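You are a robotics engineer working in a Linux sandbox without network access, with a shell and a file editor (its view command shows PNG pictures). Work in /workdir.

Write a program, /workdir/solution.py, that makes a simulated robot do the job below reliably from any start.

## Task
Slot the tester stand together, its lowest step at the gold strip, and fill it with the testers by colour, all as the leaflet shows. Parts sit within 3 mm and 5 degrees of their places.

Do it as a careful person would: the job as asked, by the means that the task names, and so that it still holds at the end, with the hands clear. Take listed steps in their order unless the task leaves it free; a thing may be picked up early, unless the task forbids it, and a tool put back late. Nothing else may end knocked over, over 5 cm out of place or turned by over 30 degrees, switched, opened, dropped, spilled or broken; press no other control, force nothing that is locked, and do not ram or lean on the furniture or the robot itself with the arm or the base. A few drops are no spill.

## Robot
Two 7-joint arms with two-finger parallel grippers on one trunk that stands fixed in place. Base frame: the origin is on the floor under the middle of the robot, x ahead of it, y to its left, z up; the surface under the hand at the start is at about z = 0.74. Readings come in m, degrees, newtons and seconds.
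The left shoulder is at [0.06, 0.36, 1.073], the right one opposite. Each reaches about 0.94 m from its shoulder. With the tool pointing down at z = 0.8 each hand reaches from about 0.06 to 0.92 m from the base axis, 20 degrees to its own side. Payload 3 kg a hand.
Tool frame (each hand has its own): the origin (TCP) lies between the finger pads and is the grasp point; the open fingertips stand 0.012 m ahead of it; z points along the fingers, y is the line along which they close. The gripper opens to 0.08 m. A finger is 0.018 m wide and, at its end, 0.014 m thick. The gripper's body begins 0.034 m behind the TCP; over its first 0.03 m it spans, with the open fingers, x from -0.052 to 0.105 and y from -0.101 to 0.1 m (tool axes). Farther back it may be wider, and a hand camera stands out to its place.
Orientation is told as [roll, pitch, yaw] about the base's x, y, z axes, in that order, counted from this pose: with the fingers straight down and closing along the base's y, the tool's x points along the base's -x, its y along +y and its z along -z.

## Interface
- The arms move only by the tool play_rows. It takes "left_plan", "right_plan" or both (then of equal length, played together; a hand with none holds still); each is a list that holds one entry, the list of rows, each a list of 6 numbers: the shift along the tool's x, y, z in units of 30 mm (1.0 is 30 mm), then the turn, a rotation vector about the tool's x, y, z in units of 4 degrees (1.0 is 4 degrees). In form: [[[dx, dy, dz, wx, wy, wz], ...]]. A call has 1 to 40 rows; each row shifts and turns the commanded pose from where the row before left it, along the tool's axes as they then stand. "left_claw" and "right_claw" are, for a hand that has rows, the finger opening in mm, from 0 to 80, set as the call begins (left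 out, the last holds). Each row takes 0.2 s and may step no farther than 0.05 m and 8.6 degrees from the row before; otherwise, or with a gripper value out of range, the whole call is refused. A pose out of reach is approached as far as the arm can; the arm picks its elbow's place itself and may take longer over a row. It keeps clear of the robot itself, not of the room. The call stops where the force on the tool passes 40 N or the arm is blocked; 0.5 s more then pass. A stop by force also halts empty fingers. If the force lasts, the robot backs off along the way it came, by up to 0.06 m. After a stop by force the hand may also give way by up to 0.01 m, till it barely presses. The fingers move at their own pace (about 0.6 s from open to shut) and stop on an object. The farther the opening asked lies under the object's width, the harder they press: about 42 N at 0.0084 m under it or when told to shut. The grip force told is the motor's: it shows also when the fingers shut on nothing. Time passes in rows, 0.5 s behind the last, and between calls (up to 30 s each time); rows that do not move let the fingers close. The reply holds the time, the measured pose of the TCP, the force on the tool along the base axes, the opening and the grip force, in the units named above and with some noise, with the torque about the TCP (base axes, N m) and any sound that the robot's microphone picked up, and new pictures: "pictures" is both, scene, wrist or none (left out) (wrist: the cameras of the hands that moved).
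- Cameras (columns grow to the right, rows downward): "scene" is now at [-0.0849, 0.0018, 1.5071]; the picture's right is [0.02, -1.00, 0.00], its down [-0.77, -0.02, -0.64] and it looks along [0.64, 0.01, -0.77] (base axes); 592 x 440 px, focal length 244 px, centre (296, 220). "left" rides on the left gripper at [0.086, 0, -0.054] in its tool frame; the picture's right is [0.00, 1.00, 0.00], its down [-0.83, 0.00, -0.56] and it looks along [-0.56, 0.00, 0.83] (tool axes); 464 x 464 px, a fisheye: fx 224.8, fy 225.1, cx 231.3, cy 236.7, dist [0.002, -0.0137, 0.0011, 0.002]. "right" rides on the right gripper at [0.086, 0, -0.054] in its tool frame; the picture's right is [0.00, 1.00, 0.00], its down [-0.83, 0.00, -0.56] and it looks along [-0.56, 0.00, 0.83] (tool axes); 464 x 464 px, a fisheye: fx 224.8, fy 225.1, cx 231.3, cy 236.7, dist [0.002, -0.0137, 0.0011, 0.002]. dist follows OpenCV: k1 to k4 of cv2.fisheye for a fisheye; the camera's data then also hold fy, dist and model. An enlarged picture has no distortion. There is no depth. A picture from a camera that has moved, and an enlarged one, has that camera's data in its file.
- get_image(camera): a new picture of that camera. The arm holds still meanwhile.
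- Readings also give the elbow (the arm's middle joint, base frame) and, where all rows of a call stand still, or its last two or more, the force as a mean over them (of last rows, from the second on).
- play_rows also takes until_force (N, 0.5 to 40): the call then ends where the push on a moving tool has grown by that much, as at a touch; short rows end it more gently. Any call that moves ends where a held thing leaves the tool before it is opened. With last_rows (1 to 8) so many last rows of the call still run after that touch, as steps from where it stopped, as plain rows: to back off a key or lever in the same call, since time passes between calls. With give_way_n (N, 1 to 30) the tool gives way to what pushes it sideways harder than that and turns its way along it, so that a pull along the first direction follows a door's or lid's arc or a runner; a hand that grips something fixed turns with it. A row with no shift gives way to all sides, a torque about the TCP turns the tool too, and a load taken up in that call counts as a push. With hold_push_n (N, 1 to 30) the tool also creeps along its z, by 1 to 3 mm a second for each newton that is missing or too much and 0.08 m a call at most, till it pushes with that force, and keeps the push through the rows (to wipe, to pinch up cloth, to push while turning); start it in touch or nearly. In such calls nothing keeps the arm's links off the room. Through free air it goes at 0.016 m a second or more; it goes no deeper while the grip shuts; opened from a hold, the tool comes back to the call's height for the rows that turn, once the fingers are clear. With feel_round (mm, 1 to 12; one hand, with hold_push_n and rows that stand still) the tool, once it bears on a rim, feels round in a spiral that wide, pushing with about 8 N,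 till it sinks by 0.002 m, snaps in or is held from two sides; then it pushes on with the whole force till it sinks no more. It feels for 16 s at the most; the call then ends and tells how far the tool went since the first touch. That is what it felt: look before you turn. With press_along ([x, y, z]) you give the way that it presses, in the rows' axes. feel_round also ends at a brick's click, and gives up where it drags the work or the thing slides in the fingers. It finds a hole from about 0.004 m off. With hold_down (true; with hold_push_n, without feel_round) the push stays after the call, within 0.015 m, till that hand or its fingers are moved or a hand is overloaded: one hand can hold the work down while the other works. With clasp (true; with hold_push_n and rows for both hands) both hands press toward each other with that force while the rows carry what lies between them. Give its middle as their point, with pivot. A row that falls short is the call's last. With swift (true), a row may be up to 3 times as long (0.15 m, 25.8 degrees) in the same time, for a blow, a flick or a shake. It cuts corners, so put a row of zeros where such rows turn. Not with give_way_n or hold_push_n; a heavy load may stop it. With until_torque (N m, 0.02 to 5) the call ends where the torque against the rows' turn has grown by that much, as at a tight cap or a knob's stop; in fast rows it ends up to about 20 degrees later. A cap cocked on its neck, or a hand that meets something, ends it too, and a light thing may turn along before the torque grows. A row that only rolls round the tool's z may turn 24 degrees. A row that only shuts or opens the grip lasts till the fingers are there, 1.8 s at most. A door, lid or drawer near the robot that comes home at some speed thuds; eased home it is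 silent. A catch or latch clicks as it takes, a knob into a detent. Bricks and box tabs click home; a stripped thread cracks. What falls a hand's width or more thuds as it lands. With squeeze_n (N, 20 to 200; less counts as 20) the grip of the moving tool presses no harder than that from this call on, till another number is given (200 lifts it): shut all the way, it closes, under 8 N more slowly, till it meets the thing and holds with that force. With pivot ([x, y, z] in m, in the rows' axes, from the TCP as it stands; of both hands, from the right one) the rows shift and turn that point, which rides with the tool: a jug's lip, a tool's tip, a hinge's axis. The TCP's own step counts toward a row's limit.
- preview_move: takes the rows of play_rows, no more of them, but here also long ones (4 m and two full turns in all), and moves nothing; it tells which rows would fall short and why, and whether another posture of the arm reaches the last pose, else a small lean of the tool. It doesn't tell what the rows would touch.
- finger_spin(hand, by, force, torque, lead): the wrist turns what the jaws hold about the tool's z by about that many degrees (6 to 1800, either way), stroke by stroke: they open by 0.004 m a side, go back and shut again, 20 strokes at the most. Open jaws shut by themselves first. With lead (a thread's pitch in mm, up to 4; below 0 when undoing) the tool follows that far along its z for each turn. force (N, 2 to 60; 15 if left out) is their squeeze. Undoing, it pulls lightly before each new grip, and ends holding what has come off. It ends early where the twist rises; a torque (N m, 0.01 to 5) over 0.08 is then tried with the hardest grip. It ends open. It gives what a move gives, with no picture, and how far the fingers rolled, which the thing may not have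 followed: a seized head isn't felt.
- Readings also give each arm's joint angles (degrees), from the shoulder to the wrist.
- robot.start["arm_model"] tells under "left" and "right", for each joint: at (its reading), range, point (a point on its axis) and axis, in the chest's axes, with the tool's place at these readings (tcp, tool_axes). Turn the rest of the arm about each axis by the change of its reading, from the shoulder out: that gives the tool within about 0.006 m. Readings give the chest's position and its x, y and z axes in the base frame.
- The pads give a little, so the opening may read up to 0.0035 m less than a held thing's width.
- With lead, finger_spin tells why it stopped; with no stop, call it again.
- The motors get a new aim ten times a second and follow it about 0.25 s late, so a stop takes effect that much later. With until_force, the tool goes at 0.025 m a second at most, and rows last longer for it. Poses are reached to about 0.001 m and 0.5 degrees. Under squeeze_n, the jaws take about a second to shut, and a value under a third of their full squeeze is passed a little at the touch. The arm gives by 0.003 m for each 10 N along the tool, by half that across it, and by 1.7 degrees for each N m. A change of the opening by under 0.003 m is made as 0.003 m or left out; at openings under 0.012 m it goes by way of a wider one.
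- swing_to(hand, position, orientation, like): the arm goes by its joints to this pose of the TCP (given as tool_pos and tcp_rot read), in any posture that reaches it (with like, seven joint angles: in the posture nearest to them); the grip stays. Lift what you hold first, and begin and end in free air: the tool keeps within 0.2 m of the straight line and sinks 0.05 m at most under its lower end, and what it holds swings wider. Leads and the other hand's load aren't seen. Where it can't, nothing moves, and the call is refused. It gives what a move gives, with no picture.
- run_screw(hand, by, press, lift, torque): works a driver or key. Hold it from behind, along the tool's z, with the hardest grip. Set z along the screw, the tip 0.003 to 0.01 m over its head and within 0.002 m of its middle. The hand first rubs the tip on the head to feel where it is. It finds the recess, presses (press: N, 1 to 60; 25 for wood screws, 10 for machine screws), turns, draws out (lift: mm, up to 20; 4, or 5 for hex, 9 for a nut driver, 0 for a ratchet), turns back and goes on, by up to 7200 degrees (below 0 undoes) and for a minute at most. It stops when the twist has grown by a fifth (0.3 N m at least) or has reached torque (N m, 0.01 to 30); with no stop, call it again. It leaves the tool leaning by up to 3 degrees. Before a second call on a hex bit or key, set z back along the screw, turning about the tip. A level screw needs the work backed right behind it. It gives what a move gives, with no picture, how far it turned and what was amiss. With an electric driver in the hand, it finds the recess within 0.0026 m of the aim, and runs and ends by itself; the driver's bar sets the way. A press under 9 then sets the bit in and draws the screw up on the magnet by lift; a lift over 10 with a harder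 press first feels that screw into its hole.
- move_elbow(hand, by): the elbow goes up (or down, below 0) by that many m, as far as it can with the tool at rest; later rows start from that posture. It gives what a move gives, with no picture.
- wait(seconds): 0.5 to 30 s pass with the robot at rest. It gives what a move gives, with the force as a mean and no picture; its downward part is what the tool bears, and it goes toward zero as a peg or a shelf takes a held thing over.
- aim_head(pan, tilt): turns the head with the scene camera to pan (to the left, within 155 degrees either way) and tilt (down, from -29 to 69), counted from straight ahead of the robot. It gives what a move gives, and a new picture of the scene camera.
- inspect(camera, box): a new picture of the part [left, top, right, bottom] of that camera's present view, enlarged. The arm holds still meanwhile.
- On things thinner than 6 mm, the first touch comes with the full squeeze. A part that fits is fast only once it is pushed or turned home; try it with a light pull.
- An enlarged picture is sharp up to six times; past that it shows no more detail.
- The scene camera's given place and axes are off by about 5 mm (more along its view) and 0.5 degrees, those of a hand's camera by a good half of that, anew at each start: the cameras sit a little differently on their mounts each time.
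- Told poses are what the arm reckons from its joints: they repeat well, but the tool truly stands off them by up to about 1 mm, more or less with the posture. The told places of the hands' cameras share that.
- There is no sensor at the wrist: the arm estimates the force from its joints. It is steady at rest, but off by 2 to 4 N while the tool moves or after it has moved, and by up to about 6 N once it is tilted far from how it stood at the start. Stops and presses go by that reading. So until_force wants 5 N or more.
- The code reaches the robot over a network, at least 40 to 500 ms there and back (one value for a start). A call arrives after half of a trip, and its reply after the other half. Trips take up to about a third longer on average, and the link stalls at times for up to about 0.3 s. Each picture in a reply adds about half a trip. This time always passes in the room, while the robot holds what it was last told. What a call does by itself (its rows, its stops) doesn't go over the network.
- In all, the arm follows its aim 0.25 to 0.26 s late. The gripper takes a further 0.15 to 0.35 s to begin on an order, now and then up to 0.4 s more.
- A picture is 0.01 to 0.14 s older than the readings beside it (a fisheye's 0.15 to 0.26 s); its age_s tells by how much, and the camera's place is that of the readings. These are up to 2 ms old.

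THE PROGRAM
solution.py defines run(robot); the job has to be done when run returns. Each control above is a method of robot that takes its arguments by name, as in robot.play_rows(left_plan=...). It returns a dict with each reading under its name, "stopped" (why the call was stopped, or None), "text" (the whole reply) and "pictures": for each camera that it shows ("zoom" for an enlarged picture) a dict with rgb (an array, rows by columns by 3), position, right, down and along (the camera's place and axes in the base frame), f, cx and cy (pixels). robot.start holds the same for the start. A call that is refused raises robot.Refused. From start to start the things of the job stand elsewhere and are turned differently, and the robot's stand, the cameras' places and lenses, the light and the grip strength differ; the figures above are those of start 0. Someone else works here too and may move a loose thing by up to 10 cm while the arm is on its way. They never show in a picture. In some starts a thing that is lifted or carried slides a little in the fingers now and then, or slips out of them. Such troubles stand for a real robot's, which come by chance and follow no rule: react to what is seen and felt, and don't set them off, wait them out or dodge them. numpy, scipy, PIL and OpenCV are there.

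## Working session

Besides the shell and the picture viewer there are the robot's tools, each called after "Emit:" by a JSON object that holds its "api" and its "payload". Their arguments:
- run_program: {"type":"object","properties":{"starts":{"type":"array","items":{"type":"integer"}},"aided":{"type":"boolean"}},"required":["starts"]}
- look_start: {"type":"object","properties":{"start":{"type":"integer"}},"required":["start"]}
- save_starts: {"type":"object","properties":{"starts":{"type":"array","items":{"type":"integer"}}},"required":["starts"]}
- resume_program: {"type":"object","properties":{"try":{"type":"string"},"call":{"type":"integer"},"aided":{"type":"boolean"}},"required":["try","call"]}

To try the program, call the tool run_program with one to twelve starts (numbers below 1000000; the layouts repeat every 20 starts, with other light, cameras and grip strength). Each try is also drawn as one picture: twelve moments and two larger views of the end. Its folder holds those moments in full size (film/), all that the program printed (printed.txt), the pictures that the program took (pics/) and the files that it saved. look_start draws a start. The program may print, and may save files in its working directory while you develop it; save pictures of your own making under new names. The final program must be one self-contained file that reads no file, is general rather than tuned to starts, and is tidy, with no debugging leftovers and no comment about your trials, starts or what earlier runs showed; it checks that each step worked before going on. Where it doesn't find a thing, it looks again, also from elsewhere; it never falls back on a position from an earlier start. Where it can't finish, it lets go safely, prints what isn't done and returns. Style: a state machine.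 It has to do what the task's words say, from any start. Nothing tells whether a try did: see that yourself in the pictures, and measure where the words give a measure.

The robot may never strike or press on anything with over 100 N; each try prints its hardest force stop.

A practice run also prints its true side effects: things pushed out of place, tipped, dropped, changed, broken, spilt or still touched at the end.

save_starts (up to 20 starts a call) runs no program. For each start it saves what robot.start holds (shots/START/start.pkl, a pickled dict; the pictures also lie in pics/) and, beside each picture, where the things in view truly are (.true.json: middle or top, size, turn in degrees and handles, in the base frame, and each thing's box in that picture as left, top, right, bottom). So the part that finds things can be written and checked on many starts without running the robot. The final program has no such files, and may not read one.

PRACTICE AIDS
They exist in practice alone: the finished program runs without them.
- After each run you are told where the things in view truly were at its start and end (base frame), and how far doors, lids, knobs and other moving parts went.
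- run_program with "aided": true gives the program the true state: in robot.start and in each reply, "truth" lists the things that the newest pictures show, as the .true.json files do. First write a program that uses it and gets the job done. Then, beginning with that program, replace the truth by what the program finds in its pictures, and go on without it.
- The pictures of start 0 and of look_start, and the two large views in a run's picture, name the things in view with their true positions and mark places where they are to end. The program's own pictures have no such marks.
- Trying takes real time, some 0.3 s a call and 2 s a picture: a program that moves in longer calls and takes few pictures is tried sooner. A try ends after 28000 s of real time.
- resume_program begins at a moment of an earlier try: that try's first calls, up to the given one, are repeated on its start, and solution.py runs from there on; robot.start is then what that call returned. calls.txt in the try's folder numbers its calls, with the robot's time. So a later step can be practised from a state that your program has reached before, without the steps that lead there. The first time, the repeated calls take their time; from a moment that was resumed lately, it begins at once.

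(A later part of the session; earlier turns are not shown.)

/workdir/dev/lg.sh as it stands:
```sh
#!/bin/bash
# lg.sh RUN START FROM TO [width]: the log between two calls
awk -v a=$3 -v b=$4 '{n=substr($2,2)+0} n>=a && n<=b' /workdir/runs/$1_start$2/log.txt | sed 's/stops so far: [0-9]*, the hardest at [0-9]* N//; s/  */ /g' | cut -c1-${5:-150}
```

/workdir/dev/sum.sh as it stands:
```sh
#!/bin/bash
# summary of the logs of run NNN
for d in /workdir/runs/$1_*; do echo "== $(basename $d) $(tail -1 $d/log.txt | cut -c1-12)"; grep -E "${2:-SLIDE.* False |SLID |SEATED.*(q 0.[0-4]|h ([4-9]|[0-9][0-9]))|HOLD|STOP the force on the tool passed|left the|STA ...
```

Emit:
{"api": "run_program", "payload": {"starts": [352,353,354,355,356,357,358,359,360,361,362,363]}}

```text
start 352: the program ran to its end; ended at 842 s after 404 calls; force stops 0; side effects: none; picture: runs/055_start352/film.png
truly, at the start (base frame, m): stand plinth middle [0.711, -0.055, 0.753], turned -94.0 degrees; stepped cheek middle [0.73, -0.243, 0.82], turned -2.0 degrees; stepped cheek middle [0.728, -0.293, 0.82], turned -2.0 degrees; cross brace middle [0.726, -0.343, 0.766], turned -2.0 degrees; header sign middle [0.724, -0.393, 0.801], turned -2.0 degrees; tester pot middle [0.524, -0.293, 0.76], turned 112.0 degrees; tester pot middle [0.514, 0.035, 0.76], turned 54.0 degrees; tester pot middle [0.684, -0.507, 0.76], turned -111.0 degrees; pot shelf middle [0.685, 0.255, 0.746], turned 0.0 degrees; tester dropper middle [0.5, 0.396, 0.784], turned -51.0 degrees; tester dropper middle [0.437, -0.289, 0.784], turned 110.0 degrees; tester dropper middle [0.463, 0.254, 0.784], turned -34.0 degrees; tester dropper middle [0.514, -0.08, 0.784], turned 135.0 degrees; bottle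 shelf middle [0.642, 0.162, 0.746], turned -10.0 degrees; tester spray middle [0.47, 0.142, 0.784], turned 156.0 degrees; tester spray middle [0.433, -0.36, 0.784], turned 166.0 degrees
truly, at the end (base frame, m): stand plinth middle [0.711, -0.055, 0.753], turned -94.0 degrees; stepped cheek middle [0.723, 0.053, 0.826], turned -3.0 degrees; stepped cheek middle [0.71, -0.163, 0.826], turned -4.0 degrees; cross brace middle [0.722, -0.056, 0.797], turned 87.0 degrees; header sign middle [0.804, -0.061, 0.92], turned 86.0 degrees; tester pot middle [0.649, 0.013, 0.81], turned 18.0 degrees; tester pot middle [0.644, -0.05, 0.81], turned 63.0 degrees; tester pot middle [0.641, -0.114, 0.81], turned -117.0 degrees; pot shelf middle [0.644, -0.051, 0.792], turned 86.0 degrees; tester dropper middle [0.706, 0.021, 0.866], turned 36.0 degrees; tester dropper middle [0.704, -0.029, 0.866], turned -46.0 degrees; tester dropper middle [0.701, -0.079, 0.866], turned 109.0 degrees; tester dropper middle [0.698, -0.13, 0.866], turned 69.0 degrees; bottle shelf middle [0.759, -0.058, 0.856], turned 86.0 degrees; tester spray middle [0.764, 0.018, 0.898], turned -103.0 degrees; tester spray middle [0.761, -0.033, 0.898], turned -3.0 degrees
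The stand is built and filled.

start 353: the program ran to its end; ended at 765 s after 443 calls; force stops 1, the hardest at 40 N; side effects: none; picture: runs/055_start353/film.png
truly, at the start (base frame, m): stand plinth middle [0.71, -0.075, 0.753], turned -81.0 degrees; stepped cheek middle [0.722, -0.32, 0.82], turned -6.0 degrees; stepped cheek middle [0.717, -0.37, 0.82], turned -6.0 degrees; cross brace middle [0.711, -0.419, 0.766], turned -6.0 degrees; header sign middle [0.706, -0.469, 0.801], turned -6.0 degrees; tester pot middle [0.512, -0.014, 0.76], turned 21.0 degrees; tester pot middle [0.497, 0.091, 0.76], turned 13.0 degrees; tester pot middle [0.5, -0.361, 0.76], turned 24.0 degrees; pot shelf middle [0.663, 0.244, 0.746], turned 15.0 degrees; tester dropper middle [0.505, 0.246, 0.784], turned -178.0 degrees; tester dropper middle [0.5, -0.433, 0.784], turned -113.0 degrees; tester dropper middle [0.493, 0.176, 0.784], turned 131.0 degrees; tester dropper middle [0.441, 0.119, 0.784], turned -85.0 degrees; bottle shelf middle [0.691, 0.127, 0.746], turned -3.0 degrees; tester spray middle [0.462, -0.263, 0.784], turned 93.0 degrees; tester spray middle [0.478, -0.142, 0.784], turned 78.0 degrees
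truly, at the end (base frame, m): stand plinth middle [0.694, -0.076, 0.753], turned -81.0 degrees; stepped cheek middle [0.682, 0.031, 0.826], turned 9.0 degrees; stepped cheek middle [0.716, -0.182, 0.826], turned 9.0 degrees; cross brace middle [0.704, -0.074, 0.797], turned 99.0 degrees; header sign middle [0.785, -0.062, 0.92], turned 99.0 degrees; tester pot middle [0.618, -0.023, 0.81], turned 15.0 degrees; tester pot middle [0.628, -0.086, 0.81], turned 19.0 degrees; tester pot middle [0.638, -0.15, 0.81], turned -60.0 degrees; pot shelf middle [0.627, -0.086, 0.792], turned 99.0 degrees; tester dropper middle [0.672, -0.002, 0.866], turned -64.0 degrees; tester dropper middle [0.681, -0.053, 0.866], turned 178.0 degrees; tester dropper middle [0.688, -0.102, 0.866], turned -104.0 degrees; tester dropper middle [0.696, -0.151, 0.866], turned -138.0 degrees; bottle shelf middle [0.684, -0.077, 0.824], turned 99.0 degrees; tester spray middle [0.731, 0.006, 0.898], turned -33.0 degrees; tester spray middle [0.739, -0.044, 0.898], turned -18.0 degrees
The stand is built and filled.

start 354: the program ran to its end; ended at 951 s after 469 calls; force stops 0; side effects: none; picture: runs/055_start354/film.png
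truly, at the start (base frame, m): stand plinth middle [0.649, -0.038, 0.753], turned -92.0 degrees; stepped cheek middle [0.65, -0.238, 0.82], turned 6.0 degrees; stepped cheek middle [0.655, -0.288, 0.82], turned 6.0 degrees; cross brace middle [0.66, -0.338, 0.766], turned 6.0 degrees; header sign middle [0.665, -0.388, 0.801], turned 6.0 degrees; tester pot middle [0.461, -0.042, 0.76], turned -29.0 degrees; tester pot middle [0.484, 0.047, 0.76], turned -168.0 degrees; tester pot middle [0.411, -0.292, 0.76], turned -173.0 degrees; pot shelf middle [0.611, 0.235, 0.746], turned 10.0 degrees; tester dropper middle [0.433, 0.419, 0.784], turned -33.0 degrees; tester dropper middle [0.44, -0.413, 0.784], turned 98.0 degrees; tester dropper middle [0.447, 0.126, 0.784], turned -22.0 degrees; tester dropper middle [0.398, -0.003, 0.784], turned -102.0 degrees; bottle shelf middle [0.652, 0.144, 0.746], turned 0.0 degrees; tester spray middle [0.632, 0.437, 0.784], turned 58.0 degrees; tester spray middle [0.437, -0.208, 0.784], turned -48.0 degrees
truly, at the end (base frame, m): stand plinth middle [0.649, -0.038, 0.753], turned -92.0 degrees; stepped cheek middle [0.658, 0.07, 0.826], turned -2.0 degrees; stepped cheek middle [0.651, -0.146, 0.826], turned -2.0 degrees; cross brace middle [0.66, -0.039, 0.797], turned 88.0 degrees; header sign middle [0.741, -0.041, 0.92], turned 88.0 degrees; tester pot middle [0.584, 0.028, 0.81], turned -31.0 degrees; tester pot middle [0.582, -0.036, 0.81], turned -158.0 degrees; tester pot middle [0.58, -0.1, 0.81], turned -33.0 degrees; pot shelf middle [0.582, -0.036, 0.792], turned -92.0 degrees; tester dropper middle [0.642, 0.036, 0.866], turned 115.0 degrees; tester dropper middle [0.64, -0.013, 0.866], turned -38.0 degrees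; tester dropper middle [0.639, -0.063, 0.866], turned -27.0 degrees; tester dropper middle [0.636, -0.114, 0.866], turned 163.0 degrees; bottle shelf middle [0.639, -0.038, 0.824], turned 88.0 degrees; tester spray middle [0.7, 0.034, 0.898], turned 131.0 degrees; tester spray middle [0.699, -0.015, 0.898], turned 145.0 degrees
The stand is built and filled.

start 355: the program ran to its end; ended at 804 s after 377 calls; force stops 0; side effects: none; picture: runs/055_start355/film.png
truly, at the start (base frame, m): stand plinth middle [0.504, -0.08, 0.753], turned 2.0 degrees; stepped cheek middle [0.505, -0.282, 0.82], turned -17.0 degrees; stepped cheek middle [0.49, -0.329, 0.82], turned -17.0 degrees; cross brace middle [0.476, -0.377, 0.766], turned -17.0 degrees; header sign middle [0.461, -0.425, 0.801], turned -17.0 degrees; tester pot middle [0.253, -0.436, 0.76], turned -91.0 degrees; tester pot middle [0.346, 0.42, 0.76], turned -59.0 degrees; tester pot middle [0.309, -0.031, 0.76], turned -87.0 degrees; pot shelf middle [0.468, 0.262, 0.746], turned 0.0 degrees; tester dropper middle [0.242, 0.158, 0.784], turned -177.0 degrees; tester dropper middle [0.234, -0.135, 0.784], turned 7.0 degrees; tester dropper middle [0.315, 0.054, 0.784], turned 140.0 degrees; tester dropper middle [0.481, 0.084, 0.784], turned -7.0 degrees; bottle shelf middle [0.485, 0.17, 0.746], turned 0.0 degrees; tester spray middle [0.311, -0.147, 0.784], turned 138.0 degrees; tester spray middle [0.242, -0.274, 0.784], turned -106.0 degrees
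truly, at the end (base frame, m): stand plinth middle [0.504, -0.081, 0.753], turned 2.0 degrees; stepped cheek middle [0.396, -0.08, 0.826], turned 92.0 degrees; stepped cheek middle [0.612, -0.072, 0.826], turned 92.0 degrees; cross brace middle [0.504, -0.071, 0.797], turned 2.0 degrees; header sign middle [0.501, 0.011, 0.92], turned -178.0 degrees; tester pot middle [0.254, -0.432, 0.76], turned -95.0 degrees; tester pot middle [0.507, -0.149, 0.81], turned -164.0 degrees; tester pot middle [0.571, -0.146, 0.81], turned -14.0 degrees; pot shelf middle [0.507, -0.149, 0.792], turned 2.0 degrees; tester dropper middle [0.431, -0.095, 0.866], turned -175.0 degrees; tester dropper middle [0.48, -0.093, 0.866], turned -110.0 degrees; tester dropper middle [0.53, -0.091, 0.866], turned -131.0 degrees; tester dropper middle [0.58, -0.089, 0.866], turned -144.0 degrees; bottle shelf middle [0.503, -0.033, 0.856], turned 2.0 degrees; tester spray middle [0.429, -0.035, 0.898], turned -25.0 degrees; tester spray middle [0.479, -0.034, 0.898], turned 163.0 degrees
Not done: white pot

start 356: the program ran to its end; ended at 954 s after 493 calls; force stops 1, the hardest at 40 N; side effects: none; picture: runs/055_start356/film.png
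truly, at the start (base frame, m): stand plinth middle [0.768, 0.037, 0.753], turned -180.0 degrees; stepped cheek middle [0.704, -0.121, 0.82], turned -2.0 degrees; stepped cheek middle [0.702, -0.171, 0.82], turned -2.0 degrees; cross brace middle [0.701, -0.22, 0.766], turned -2.0 degrees; header sign middle [0.699, -0.27, 0.801], turned -2.0 degrees; tester pot middle [0.556, -0.395, 0.76], turned 82.0 degrees; tester pot middle [0.468, 0.466, 0.76], turned 118.0 degrees; tester pot middle [0.484, -0.215, 0.76], turned -113.0 degrees; pot shelf middle [0.619, 0.316, 0.746], turned 4.0 degrees; tester dropper middle [0.459, 0.318, 0.784], turned 90.0 degrees; tester dropper middle [0.754, -0.406, 0.784], turned 74.0 degrees; tester dropper middle [0.524, -0.011, 0.784], turned -178.0 degrees; tester dropper middle [0.464, -0.329, 0.784], turned -68.0 degrees; bottle shelf middle [0.658, 0.207, 0.746], turned 6.0 degrees; tester spray middle [0.578, 0.064, 0.784], turned -34.0 degrees; tester spray middle [0.579, -0.045, 0.784], turned 157.0 degrees
truly, at the end (base frame, m): stand plinth middle [0.686, 0.038, 0.753], turned 179.0 degrees; stepped cheek middle [0.794, 0.03, 0.826], turned -91.0 degrees; stepped cheek middle [0.578, 0.035, 0.826], turned -91.0 degrees; cross brace middle [0.686, 0.028, 0.797], turned -1.0 degrees; header sign middle [0.684, -0.054, 0.92], turned -1.0 degrees; tester pot middle [0.752, 0.104, 0.81], turned 80.0 degrees; tester pot middle [0.688, 0.105, 0.81], turned 144.0 degrees; tester pot middle [0.624, 0.106, 0.81], turned -117.0 degrees; pot shelf middle [0.688, 0.105, 0.792], turned -1.0 degrees; tester dropper middle [0.761, 0.047, 0.866], turned 148.0 degrees; tester dropper middle [0.711, 0.047, 0.866], turned -69.0 degrees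; tester dropper middle [0.661, 0.048, 0.866], turned -89.0 degrees; tester dropper middle [0.612, 0.05, 0.866], turned -72.0 degrees; bottle shelf middle [0.687, 0.048, 0.824], turned -1.0 degrees; tester spray middle [0.76, -0.012, 0.898], turned -95.0 degrees; tester spray middle [0.71, -0.01, 0.898], turned -163.0 degrees
The stand is built and filled.

start 357: the program ran to its end; ended at 752 s after 412 calls; force stops 0; side effects: none; picture: runs/055_start357/film.png
truly, at the start (base frame, m): stand plinth middle [0.503, -0.039, 0.753], turned -94.0 degrees; stepped cheek middle [0.602, -0.226, 0.82], turned -1.0 degrees; stepped cheek middle [0.601, -0.276, 0.82], turned -1.0 degrees; cross brace middle [0.6, -0.326, 0.766], turned -1.0 degrees; header sign middle [0.6, -0.376, 0.801], turned -1.0 degrees; tester pot middle [0.328, -0.224, 0.76], turned 41.0 degrees; tester pot middle [0.268, 0.221, 0.76], turned 18.0 degrees; tester pot middle [0.354, -0.375, 0.76], turned -47.0 degrees; pot shelf middle [0.471, 0.265, 0.746], turned 3.0 degrees; tester dropper middle [0.29, 0.123, 0.784], turned 20.0 degrees; tester dropper middle [0.387, -0.3, 0.784], turned 150.0 degrees; tester dropper middle [0.295, 0.35, 0.784], turned -6.0 degrees; tester dropper middle [0.258, -0.144, 0.784], turned 39.0 degrees; bottle shelf middle [0.471, 0.184, 0.746], turned 0.0 degrees; tester spray middle [0.291, -0.043, 0.784], turned -90.0 degrees; tester spray middle [0.341, -0.445, 0.784], turned -4.0 degrees
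truly, at the end (base frame, m): stand plinth middle [0.503, -0.039, 0.753], turned -94.0 degrees; stepped cheek middle [0.516, 0.069, 0.826], turned -4.0 degrees; stepped cheek middle [0.5, -0.147, 0.826], turned -4.0 degrees; cross brace middle [0.513, -0.039, 0.797], turned 86.0 degrees; header sign middle [0.595, -0.046, 0.92], turned 86.0 degrees; tester pot middle [0.44, 0.03, 0.81], turned 51.0 degrees; tester pot middle [0.436, -0.034, 0.81], turned -49.0 degrees; tester pot middle [0.431, -0.098, 0.81], turned 156.0 degrees; pot shelf middle [0.435, -0.034, 0.792], turned -94.0 degrees; tester dropper middle [0.498, 0.037, 0.866], turned -14.0 degrees; tester dropper middle [0.494, -0.013, 0.866], turned -37.0 degrees; tester dropper middle [0.49, -0.063, 0.866], turned 155.0 degrees; tester dropper middle [0.487, -0.114, 0.866], turned 77.0 degrees; bottle shelf middle [0.551, -0.043, 0.856], turned 85.0 degrees; tester spray middle [0.557, 0.032, 0.898], turned 100.0 degrees; tester spray middle [0.552, -0.018, 0.898], turned -144.0 degrees
The stand is built and filled.

start 358: the program ran to its end; ended at 705 s after 378 calls; force stops 0; side effects: none; picture: runs/055_start358/film.png
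truly, at the start (base frame, m): stand plinth middle [0.611, 0.053, 0.753], turned -91.0 degrees; stepped cheek middle [0.599, -0.161, 0.82], turned 5.0 degrees; stepped cheek middle [0.603, -0.211, 0.82], turned 5.0 degrees; cross brace middle [0.607, -0.261, 0.766], turned 5.0 degrees; header sign middle [0.611, -0.31, 0.801], turned 5.0 degrees; tester pot middle [0.379, -0.019, 0.76], turned -38.0 degrees; tester pot middle [0.425, 0.202, 0.76], turned -33.0 degrees; tester pot middle [0.393, -0.205, 0.76], turned -125.0 degrees; pot shelf middle [0.603, 0.349, 0.746], turned 2.0 degrees; tester dropper middle [0.359, 0.268, 0.784], turned 36.0 degrees; tester dropper middle [0.458, -0.38, 0.784], turned 132.0 degrees; tester dropper middle [0.425, 0.341, 0.784], turned 88.0 degrees; tester dropper middle [0.374, -0.113, 0.784], turned 41.0 degrees; bottle shelf middle [0.613, 0.259, 0.746], turned 0.0 degrees; tester spray middle [0.441, 0.28, 0.784], turned 103.0 degrees; tester spray middle [0.37, 0.127, 0.784], turned 140.0 degrees
truly, at the end (base frame, m): stand plinth middle [0.611, 0.053, 0.753], turned -91.0 degrees; stepped cheek middle [0.618, 0.161, 0.826], turned -1.0 degrees; stepped cheek middle [0.615, -0.055, 0.826], turned -1.0 degrees; cross brace middle [0.622, 0.053, 0.797], turned -91.0 degrees; header sign middle [0.704, 0.052, 0.92], turned 89.0 degrees; tester pot middle [0.545, 0.118, 0.81], turned -23.0 degrees; tester pot middle [0.545, 0.053, 0.81], turned 143.0 degrees; tester pot middle [0.543, -0.011, 0.81], turned 67.0 degrees; pot shelf middle [0.544, 0.053, 0.792], turned 89.0 degrees; tester dropper middle [0.602, 0.128, 0.866], turned -100.0 degrees; tester dropper middle [0.601, 0.078, 0.866], turned 8.0 degrees; tester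 dropper middle [0.601, 0.028, 0.866], turned -96.0 degrees; tester dropper middle [0.6, -0.023, 0.866], turned 68.0 degrees; bottle shelf middle [0.659, 0.052, 0.856], turned 89.0 degrees; tester spray middle [0.66, 0.127, 0.898], turned -93.0 degrees; tester spray middle [0.659, 0.077, 0.898], turned -10.0 degrees
The stand is built and filled.

start 359: the program ran to its end; ended at 692 s after 397 calls; force stops 0; side effects: none; picture: runs/055_start359/film.png
truly, at the start (base frame, m): stand plinth middle [0.615, -0.019, 0.753], turned -174.0 degrees; stepped cheek middle [0.666, -0.229, 0.82], turned -14.0 degrees; stepped cheek middle [0.654, -0.277, 0.82], turned -14.0 degrees; cross brace middle [0.641, -0.326, 0.766], turned -14.0 degrees; header sign middle [0.629, -0.374, 0.801], turned -14.0 degrees; tester pot middle [0.398, -0.136, 0.76], turned 6.0 degrees; tester pot middle [0.416, 0.016, 0.76], turned -90.0 degrees; tester pot middle [0.342, -0.062, 0.76], turned -79.0 degrees; pot shelf middle [0.559, 0.32, 0.746], turned -2.0 degrees; tester dropper middle [0.401, 0.389, 0.784], turned 81.0 degrees; tester dropper middle [0.352, -0.405, 0.784], turned -149.0 degrees; tester dropper middle [0.402, 0.45, 0.784], turned -168.0 degrees; tester dropper middle [0.423, -0.278, 0.784], turned -61.0 degrees; bottle shelf middle [0.556, 0.221, 0.746], turned 3.0 degrees; tester spray middle [0.399, 0.125, 0.784], turned -10.0 degrees; tester spray middle [0.349, 0.201, 0.784], turned 22.0 degrees
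truly, at the end (base frame, m): stand plinth middle [0.615, -0.019, 0.753], turned -174.0 degrees; stepped cheek middle [0.723, -0.012, 0.826], turned -84.0 degrees; stepped cheek middle [0.509, -0.036, 0.826], turned -84.0 degrees; cross brace middle [0.617, -0.029, 0.797], turned -174.0 degrees; header sign middle [0.626, -0.11, 0.92], turned 6.0 degrees; tester pot middle [0.671, 0.055, 0.81], turned -62.0 degrees; tester pot middle [0.608, 0.048, 0.81], turned -161.0 degrees; tester pot middle [0.544, 0.041, 0.81], turned -45.0 degrees; pot shelf middle [0.608, 0.048, 0.792], turned 6.0 degrees; tester dropper middle [0.688, 0.0, 0.866], turned 118.0 degrees; tester dropper middle [0.64, -0.005, 0.866], turned -11.0 degrees; tester dropper middle [0.589, -0.011, 0.866], turned -102.0 degrees; tester dropper middle [0.54, -0.016, 0.866], turned -42.0 degrees; bottle shelf middle [0.621, -0.066, 0.856], turned 6.0 degrees; tester spray middle [0.696, -0.057, 0.898], turned 72.0 degrees; tester spray middle [0.646, -0.064, 0.898], turned 89.0 degrees
The stand is built and filled.

start 360: the program ran to its end; ended at 881 s after 401 calls; force stops 0; side effects: none; picture: runs/055_start360/film.png
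truly, at the start (base frame, m): stand plinth middle [0.588, -0.025, 0.753], turned -7.0 degrees; stepped cheek middle [0.635, -0.192, 0.82], turned 0.0 degrees; stepped cheek middle [0.634, -0.242, 0.82], turned 0.0 degrees; cross brace middle [0.634, -0.292, 0.766], turned 0.0 degrees; header sign middle [0.634, -0.342, 0.801], turned 0.0 degrees; tester pot middle [0.379, -0.223, 0.76], turned 20.0 degrees; tester pot middle [0.343, 0.102, 0.76], turned 78.0 degrees; tester pot middle [0.343, -0.374, 0.76], turned -153.0 degrees; pot shelf middle [0.561, 0.3, 0.746], turned 3.0 degrees; tester dropper middle [0.482, 0.5, 0.784], turned 134.0 degrees; tester dropper middle [0.405, -0.32, 0.784], turned -160.0 degrees; tester dropper middle [0.408, 0.093, 0.784], turned 99.0 degrees; tester dropper middle [0.409, -0.04, 0.784], turned -175.0 degrees; bottle shelf middle [0.566, 0.216, 0.746], turned 0.0 degrees; tester spray middle [0.394, 0.018, 0.784], turned -60.0 degrees; tester spray middle [0.588, -0.447, 0.784], turned 37.0 degrees
truly, at the end (base frame, m): stand plinth middle [0.588, -0.025, 0.753], turned -7.0 degrees; stepped cheek middle [0.481, -0.007, 0.826], turned 83.0 degrees; stepped cheek middle [0.695, -0.034, 0.826], turned 83.0 degrees; cross brace middle [0.589, -0.015, 0.797], turned -7.0 degrees; header sign middle [0.6, 0.066, 0.92], turned 172.0 degrees; tester pot middle [0.515, -0.084, 0.81], turned -77.0 degrees; tester pot middle [0.579, -0.093, 0.81], turned 82.0 degrees; tester pot middle [0.642, -0.1, 0.81], turned 142.0 degrees; pot shelf middle [0.579, -0.093, 0.792], turned -7.0 degrees; tester dropper middle [0.512, -0.027, 0.866], turned -93.0 degrees; tester dropper middle [0.561, -0.033, 0.866], turned 117.0 degrees;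 tester dropper middle [0.611, -0.039, 0.866], turned 179.0 degrees; tester dropper middle [0.66, -0.046, 0.866], turned -141.0 degrees; bottle shelf middle [0.594, 0.022, 0.856], turned -7.0 degrees; tester spray middle [0.52, 0.032, 0.898], turned 7.0 degrees; tester spray middle [0.57, 0.026, 0.898], turned 29.0 degrees
The stand is built and filled.

start 361: the program ran to its end; ended at 964 s after 440 calls; force stops 0; side effects: none; picture: runs/055_start361/film.png
truly, at the start (base frame, m): stand plinth middle [0.722, 0.112, 0.753], turned -92.0 degrees; stepped cheek middle [0.706, -0.13, 0.82], turned 16.0 degrees; stepped cheek middle [0.719, -0.178, 0.82], turned 16.0 degrees; cross brace middle [0.733, -0.226, 0.766], turned 16.0 degrees; header sign middle [0.747, -0.274, 0.801], turned 16.0 degrees; tester pot middle [0.528, 0.037, 0.76], turned -57.0 degrees; tester pot middle [0.433, 0.261, 0.76], turned 125.0 degrees; tester pot middle [0.461, -0.334, 0.76], turned -69.0 degrees; pot shelf middle [0.695, 0.416, 0.746], turned 1.0 degrees; tester dropper middle [0.779, 0.581, 0.784], turned -26.0 degrees; tester dropper middle [0.5, -0.138, 0.784], turned -74.0 degrees; tester dropper middle [0.473, -0.027, 0.784], turned -34.0 degrees; tester dropper middle [0.423, 0.359, 0.784], turned 79.0 degrees; bottle shelf middle [0.691, 0.311, 0.746], turned 2.0 degrees; tester spray middle [0.615, 0.581, 0.784], turned 174.0 degrees; tester spray middle [0.441, -0.208, 0.784], turned -9.0 degrees
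truly, at the end (base frame, m): stand plinth middle [0.667, 0.113, 0.753], turned -91.0 degrees; stepped cheek middle [0.675, 0.221, 0.826], turned -1.0 degrees; stepped cheek middle [0.67, 0.005, 0.826], turned -1.0 degrees; cross brace middle [0.677, 0.112, 0.797], turned 89.0 degrees; header sign middle [0.759, 0.11, 0.92], turned 89.0 degrees; tester pot middle [0.602, 0.179, 0.81], turned -43.0 degrees; tester pot middle [0.6, 0.115, 0.81], turned -60.0 degrees; tester pot middle [0.598, 0.05, 0.81], turned 152.0 degrees; pot shelf middle [0.6, 0.115, 0.792], turned 89.0 degrees; tester dropper middle [0.658, 0.189, 0.866], turned -27.0 degrees; tester dropper middle [0.657, 0.139, 0.866], turned -49.0 degrees; tester dropper middle [0.656, 0.089, 0.866], turned -23.0 degrees; tester dropper middle [0.654, 0.038, 0.866], turned -91.0 degrees; bottle shelf middle [0.715, 0.111, 0.856], turned 88.0 degrees; tester spray middle [0.717, 0.186, 0.898], turned -112.0 degrees; tester spray middle [0.716, 0.136, 0.898], turned -134.0 degrees
The stand is built and filled.

start 362: the program ran to its end; ended at 830 s after 396 calls; force stops 0; side effects: none; picture: runs/055_start362/film.png
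truly, at the start (base frame, m): stand plinth middle [0.591, 0.016, 0.753], turned -101.0 degrees; stepped cheek middle [0.59, -0.181, 0.82], turned 2.0 degrees; stepped cheek middle [0.592, -0.231, 0.82], turned 2.0 degrees; cross brace middle [0.594, -0.281, 0.766], turned 2.0 degrees; header sign middle [0.596, -0.331, 0.801], turned 2.0 degrees; tester pot middle [0.433, -0.407, 0.76], turned -12.0 degrees; tester pot middle [0.34, 0.242, 0.76], turned -74.0 degrees; tester pot middle [0.373, -0.21, 0.76], turned 105.0 degrees; pot shelf middle [0.589, 0.322, 0.746], turned -1.0 degrees; tester dropper middle [0.413, 0.209, 0.784], turned -92.0 degrees; tester dropper middle [0.642, -0.395, 0.784], turned -61.0 degrees; tester dropper middle [0.346, -0.117, 0.784], turned 28.0 degrees; tester dropper middle [0.413, -0.121, 0.784], turned 5.0 degrees; bottle shelf middle [0.589, 0.222, 0.746], turned 2.0 degrees; tester spray middle [0.41, -0.046, 0.784], turned -177.0 degrees; tester spray middle [0.513, -0.436, 0.784], turned -116.0 degrees
truly, at the end (base frame, m): stand plinth middle [0.591, 0.016, 0.753], turned -101.0 degrees; stepped cheek middle [0.618, 0.121, 0.826], turned -11.0 degrees; stepped cheek middle [0.575, -0.091, 0.826], turned -11.0 degrees; cross brace middle [0.601, 0.014, 0.797], turned -101.0 degrees; header sign middle [0.682, -0.002, 0.92], turned 78.0 degrees; tester pot middle [0.538, 0.092, 0.81], turned -133.0 degrees; tester pot middle [0.525, 0.029, 0.81], turned -89.0 degrees; tester pot middle [0.512, -0.034, 0.81], turned -104.0 degrees; pot shelf middle [0.525, 0.029, 0.792], turned 79.0 degrees; tester dropper middle [0.596, 0.09, 0.866], turned 91.0 degrees; tester dropper middle [0.586, 0.041, 0.866], turned -135.0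 degrees; tester dropper middle [0.576, -0.007, 0.866], turned 104.0 degrees; tester dropper middle [0.566, -0.056, 0.866], turned 6.0 degrees; bottle shelf middle [0.638, 0.006, 0.856], turned 78.0 degrees; tester spray middle [0.653, 0.079, 0.898], turned -113.0 degrees; tester spray middle [0.643, 0.031, 0.898], turned 157.0 degrees
The stand is built and filled.

start 363: the program ran to its end; ended at 793 s after 415 calls; force stops 0; side effects: none; picture: runs/055_start363/film.png
truly, at the start (base frame, m): stand plinth middle [0.606, 0.054, 0.753], turned 82.0 degrees; stepped cheek middle [0.585, -0.135, 0.82], turned 0.0 degrees; stepped cheek middle [0.585, -0.185, 0.82], turned 0.0 degrees; cross brace middle [0.585, -0.235, 0.766], turned 0.0 degrees; header sign middle [0.585, -0.285, 0.801], turned 0.0 degrees; tester pot middle [0.366, -0.243, 0.76], turned 164.0 degrees; tester pot middle [0.414, 0.079, 0.76], turned 178.0 degrees; tester pot middle [0.397, -0.157, 0.76], turned -120.0 degrees; pot shelf middle [0.578, 0.356, 0.746], turned -2.0 degrees; tester dropper middle [0.402, 0.309, 0.784], turned -134.0 degrees; tester dropper middle [0.412, -0.337, 0.784], turned -33.0 degrees; tester dropper middle [0.361, -0.091, 0.784], turned -93.0 degrees; tester dropper middle [0.431, -0.042, 0.784], turned 69.0 degrees; bottle shelf middle [0.566, 0.257, 0.746], turned -4.0 degrees; tester spray middle [0.409, 0.016, 0.784], turned 133.0 degrees; tester spray middle [0.624, -0.36, 0.784], turned -44.0 degrees
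truly, at the end (base frame, m): stand plinth middle [0.607, 0.054, 0.753], turned 82.0 degrees; stepped cheek middle [0.588, -0.052, 0.826], turned 172.0 degrees; stepped cheek middle [0.616, 0.162, 0.826], turned 172.0 degrees; cross brace middle [0.597, 0.055, 0.797], turned -97.0 degrees; header sign middle [0.516, 0.066, 0.92], turned -98.0 degrees; tester pot middle [0.667, -0.018, 0.81], turned 156.0 degrees; tester pot middle [0.675, 0.046, 0.81], turned -12.0 degrees; tester pot middle [0.683, 0.109, 0.81], turned -115.0 degrees; pot shelf middle [0.675, 0.045, 0.792], turned -98.0 degrees; tester dropper middle [0.608, -0.021, 0.866], turned -141.0 degrees; tester dropper middle [0.615, 0.029, 0.866], turned -26.0 degrees; tester dropper middle [0.621, 0.079, 0.866], turned -178.0 degrees; tester dropper middle [0.627, 0.128, 0.866], turned -77.0 degrees; bottle shelf middle [0.617, 0.053, 0.824], turned -98.0 degrees; tester spray middle [0.55, -0.013, 0.898], turned -70.0 degrees; tester spray middle [0.557, 0.036, 0.898], turned -36.0 degrees
The stand is built and filled.
```

```bash
cd /workdir; dev/sum.sh 055 | cut -c1-170 | head -120; grep -n "white pot" runs/055_start355/log.txt | cut -c1-140 | head -50
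```

```text
== 055_start352 841.3 #404 S
573.5 #278    find orange dropper False   near
== 055_start353 764.8 #443 S
 44.7 #21 STATE draw_plinth
 83.8 #36     play_ l 3  [656.7  28.7 776.5] [ 0.  35.3 99. ] F [ 1.9 -2.4  0.5] gap 79.8 STOP the force on the tool passed its limit at 40 N (the readings are from after
 83.8 #36 STATE recover
 85.4 #37 STATE draw_plinth
236.2 #134    SLID cross brace [-0.9  0.  -0.6  0.   3.7  0. ]
236.2 #134    SLIDE cross brace r False end-home [-0.5  0.9 14.2] miss 19.7 fails 0
240.1 #136 STATE failed cross brace
402.4 #238    SLID header sign [-0.   0.  -3.1  0.   0.3  0. ]
== 055_start354 950.0 #469 S
342.1 #176     play_ l 4  [635.2 340.  950.2] [-0.2 -0.2 89.9] F [0.  0.6 0.3] gap 0.0 STOP the held thing left the tool heard: thud
342.1 #176 STATE recover
343.9 #177 STATE failed top shelf
343.9 #177 STATE search
358.4 #186    SEATED top shelf q 0.20 h -3.1
358.4 #186    DROPPED top shelf True [638.1 338.4 741.1  -0.4  -0.1   1.3]
381.1 #192     play_ l 3  [689.  340.5 783. ] [  0.2  -0.5 -88.7] F [ 0.3 -0.3 -0.8] gap 0.0 STOP the held thing left the tool 
381.1 #192 STATE recover
382.9 #193 STATE failed top shelf
382.9 #193 STATE search
400.5 #202    SEATED top shelf q 0.22 h -3.2
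400.5 #202    DROPPED top shelf True [641.8 338.  740.8   0.2  -0.2   1.3]
859.8 #421     play_ r 3  [ 409.5 -292.2  900.3] [   0.   -20.1 -180. ] F [ 2.3 -0.7  0.6] gap 31.7  heard: thud
860.8 #422     swing r 0  [ 410.5 -292.3  900.5] [   0.  -20. -180.] F [ 2.  -0.8 -0.1] gap 0.0 STOP the held thing left the tool stopped (right hand): the held thing lef
860.8 #422 STATE recover
862.5 #423 STATE failed green pot
862.5 #423 STATE search
891.5 #437     play_ l 4  [ 456.6 -297.9  911.1] [  -0.1   54.1 -167.9] F [ 0.2  0.9 -0.6] gap 0.0 STOP the held thing left the tool 
891.5 #437 STATE recover
893.3 #438 STATE failed green pot
893.3 #438 STATE search
== 055_start355 803.1 #377 S
656.3 #320 STATE set_aside white pot
671.7 #326     play_ r 3  [ 253.5 -436.5  796.3] [  0.2  34.8 -14.9] F [0.8 0.6 1.9] gap 29.4 STOP the held thing left the tool 
671.7 #326 STATE recover
673.5 #327 STATE failed white pot
673.5 #327 STATE search
681.9 #333 STATE set_aside white pot
681.9 #333 STATE set_aside white pot
681.9 #333 STATE set_aside white pot
681.9 #333 STATE set_aside white pot
681.9 #333 STATE set_aside white pot
681.9 #333 STATE set_aside white pot
681.9 #333 STATE set_aside white pot
681.9 #333 STATE set_aside white pot
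681.9 #333 STATE set_aside white pot
681.9 #333 STATE set_aside white pot
== 055_start356 953.4 #493 S
 48.3 #21 STATE set_aside purple spray
 93.3 #34 STATE set_aside pink spray
127.0 #48 STATE set_aside orange dropper
156.0 #62 STATE set_aside black spray
185.2 #76 STATE draw_plinth
206.3 #90     play_ r 3  [616.3   7.8 778.8] [ -0.4  35.8 179.3] F [ 0.1  0.8 -0.1] gap 80.0 STOP the force on the tool passed its limit at 40 N (the readings are from af
206.3 #90 STATE recover
208.0 #91 STATE draw_plinth
212.0 #94 STATE draw_plinth
218.5 #96 STATE draw_plinth
815.5 #420 STATE set_aside white pot
872.2 #446    SLID white pot [ 2.4  0.   3.2  0.  -6.2  0. ]
== 055_start357 751.5 #412 S
275.0 #157 STATE failed middle shelf
276.3 #158 STATE failed middle shelf
592.7 #325    REFUSED swing_to it found no way there; nothing moved
== 055_start358 704.6 #378 S
== 055_start359 691.6 #397 S
323.9 #186    REFUSED swing_to it found no way there; nothing moved
331.6 #190    SLID header sign [-0.7  0.  -3.7  0.   0.3  0. ]
== 055_start360 880.0 #401 S
== 055_start361 962.5 #440 S
 50.5 #19 STATE set_aside white pot
101.1 #34 STATE draw_plinth
== 055_start362 828.8 #396 S
700.8 #336 STATE failed white pot
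704.1 #338 STATE failed white pot
== 055_start363 792.8 #415 S
292.9 #155     play_ l 4  [401.3 529.7 904. ] [   0.     0.3 -150.7] F [0.1 0.4 0.7] gap 0.0 STOP the held thing left the tool 
292.9 #155 STATE recover
294.6 #156 STATE failed top shelf
294.6 #156 STATE search
312.1 #165    SEATED top shelf q 0.27 h 0.1
312.1 #165    DROPPED top shelf True [409.3 536.4 740.    2.2  -1.1 -56. ]
340.2 #174    SLID top shelf [-0.3  0.  -1.   0.   2.2 -0. ]
348.8 #180    SLID top shelf [ 0.2  0.  -0.5  0.  -2.1 -0. ]
348.8 #180    SLIDE top shelf l False end-home [ 0.1 -0.3 10.7] miss 12.5 fails 1
350.4 #181 STATE failed top shelf
50: 51.6 #20    find white pot False   
66: 66.5 #22    find white pot True [ 252.7 -437.   740.     0. ]  
816:656.3 #320 STATE set_aside white pot
817:656.3 #320 STATE take white pot right turn 345 grip [5] seating False
827:673.5 #327 STATE failed white pot
834:681.9 #333    find white pot True [667.4 297.9 760.2  82.8] LYING 
836:681.9 #333 STATE set_aside white pot
838:681.9 #333 STATE set_aside white pot
840:681.9 #333 STATE set_aside white pot
842:681.9 #333 STATE set_aside white pot
844:681.9 #333 STATE set_aside white pot
846:681.9 #333 STATE set_aside white pot
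848:681.9 #333 STATE set_aside white pot
850:681.9 #333 STATE set_aside white pot
852:681.9 #333 STATE set_aside white pot
854:681.9 #333 STATE set_aside white pot
```

```bash
cd /workdir; dev/lg.sh 055 355 320 334 170 | head -40; grep -n "find leaflet" runs/055_start355/log.txt;  ls runs/055_start355/pics | grep png | tail -22 | tr '\n' ' '
```

```text
656.3 #320 play_ r 5 [580. -89.4 947.4] [ 0.6 -20.5 103.7] F [ 0.9 0.3 -1. ] gap 26.7 
656.3 #320 LOOK right 320
656.3 #320 fit group22 pr 5.0 d [-0. -0. 0. 0. 0. -0.] q 0.82 1083 0.6
656.3 #320 fit DROPPER pr 1.5 d [-0.1 -0.9 -0.3 -0.7 -0. 0. ] q 0.72 152 0.8
656.3 #320 fit DROPPER pr 3 d [-0.1 -1. -4.3 -0.9 0.1 0. ] q 0.71 153 0.8
656.3 #320 SEATED blue dropper q 0.72 h -0.3
656.3 #320 STATE choose
656.3 #320 STATE set_aside white pot
656.3 #320 STATE take white pot right turn 345 grip [5] seating False
661.9 #321 swing r 0 [ 252.5 -438.2 860.5] [ 0.1 34.9 -15. ] F [1.1 0.3 1.5] gap 26.7 
663.7 #322 play_ r 3 {'right_claw': 52.5} [ 252.6 -438.1 860.3] [ 0.1 34.9 -14.9] F [1. 0.1 1.2] gap 52.9 
663.7 #322 LOOK right 322
663.7 #322 fit POT pr 5.0 d [ 0.8 1.5 -0. -0. -0. 0. ] q 0.94 84 0.7
665.7 #323 play_ r 4 [ 253.8 -436.6 807.3] [ 0.1 34.9 -14.9] F [-1.3 0.1 1.1] gap 52.9 
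668.0 #324 play_ r 1 {'until_force': 10} [ 253.1 -436.6 771.1] [ 0.1 34.9 -14.9] F [0.8 0.2 2.8] gap 52.9 
670.0 #325 play_ r 1 {'right_claw': 0.0} [ 253. -436.6 771.2] [ 0.1 34.9 -14.9] F [0.7 0.2 2.9] gap 39.2 
671.7 #326 play_ r 3 [ 253.5 -436.5 796.3] [ 0.2 34.8 -14.9] F [0.8 0.6 1.9] gap 29.4 STOP the held thing left the tool 
671.7 #326 STATE recover
673.5 #327 STATE failed white pot
673.5 #327 STATE choose
673.5 #327 STATE search
674.6 #328 play_ l 1 [ 360.1 600. 1129.7] [ 0. -28. -71.9] F [-0.8 -1.9 1.1] gap 34.6 
676.5 #329 play_ r 5 [ 253.4 -437.1 1009.5] [ 0.1 34.5 -14.9] F [-0.3 -0.7 -0.6] gap 0.0 
676.5 #329 STATE look_for 
680.5 #330 swing r 0 [ 359.8 -600.1 1130.3] [ 0.1 -27.9 71.8] F [ 0.4 0.2 -1.7] gap 0.0 
681.9 #333 find white pot True [667.4 297.9 760.2 82.8] LYING 
681.9 #333 STATE choose
681.9 #333 STATE set_aside white pot
681.9 #333 STATE choose
681.9 #333 STATE set_aside white pot
681.9 #333 STATE choose
681.9 #333 STATE set_aside white pot
681.9 #333 STATE choose
681.9 #333 STATE set_aside white pot
681.9 #333 STATE choose
681.9 #333 STATE set_aside white pot
681.9 #333 STATE choose
681.9 #333 STATE set_aside white pot
681.9 #333 STATE choose
681.9 #333 STATE set_aside white pot
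6: 10.2 #5    find leaflet True [670.8 347.  740.    2.8]  
38: 51.6 #20    find leaflet True [660.7 344.7 740.    1.8]  
346_right.png 354_right.png 358_right.png 362_right.png 364_right.png 374_scene.png 375_zoom.png 376_zoom.png 378_left.png 386_left.png 389_left.png 393_left.png 400_right.png 408_right.png 411_right.png 415_right.png 418_scene.png 419_zoom.png 420_left.png 421_zoom.png 422_right.png 423_zoom.png 
```

```bash
cd /workdir; python3 dev/mont.py tmp/m.png 3 600 runs/055_start355/pics/374_scene.png runs/055_start355/pics/375_zoom.png runs/055_start355/pics/376_zoom.png; grep -c "" src/00_head.py; cat src/00_head.py | head -40; grep -n -i "lying" runs/05[05]_*/log.txt | cut -c1-140
```

```text
100
"""Slot the tester stand together and fill it with the testers, as its leaflet shows.

The job runs as a state machine (class Job). Things are found by their colours and then measured by
fitting their edges in the pictures; each one is measured again in the fingers and in its seat.
Lengths are in millimetres and angles in degrees; a pose is a 4 x 4 matrix in the base frame.
"""
from dataclasses import dataclass
from functools import cache, cached_property
from itertools import product

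import cv2
import numpy as np
from scipy.optimize import least_squares
from scipy.spatial import cKDTree
from scipy.spatial.transform import Rotation

TABLE_Z = 740.0


# ---------------------------------------------------------------------------------------------------
# Poses
# ---------------------------------------------------------------------------------------------------

def frame(position=(0, 0, 0), axes=None):
    pose = np.eye(4)
    pose[:3, 3] = position
    if axes is not None:
        pose[:3, :3] = axes
    return pose


def shift(x=0.0, y=0.0, z=0.0):
    return frame((x, y, z))


def turn(x=0.0, y=0.0, z=0.0):
    """A turn by a rotation vector."""
    return frame(axes=Rotation.from_rotvec([x, y, z], degrees=True).as_matrix())


runs/050_start340/log.txt:1063:840.3 #388    find blue dropper True [412.9 -35.2 753.8  89.3] LYING 
runs/055_start354/log.txt:1088:868.9 #429    find green pot True [ 487.5 -288.2  760.2 -158.9] LYING 
runs/055_start354/log.txt:1102:881.7 #432    find green pot True [ 489.9 -290.5  760.2 -168. ] LYING near
runs/055_start355/log.txt:834:681.9 #333    find white pot True [667.4 297.9 760.2  82.8] LYING 
```

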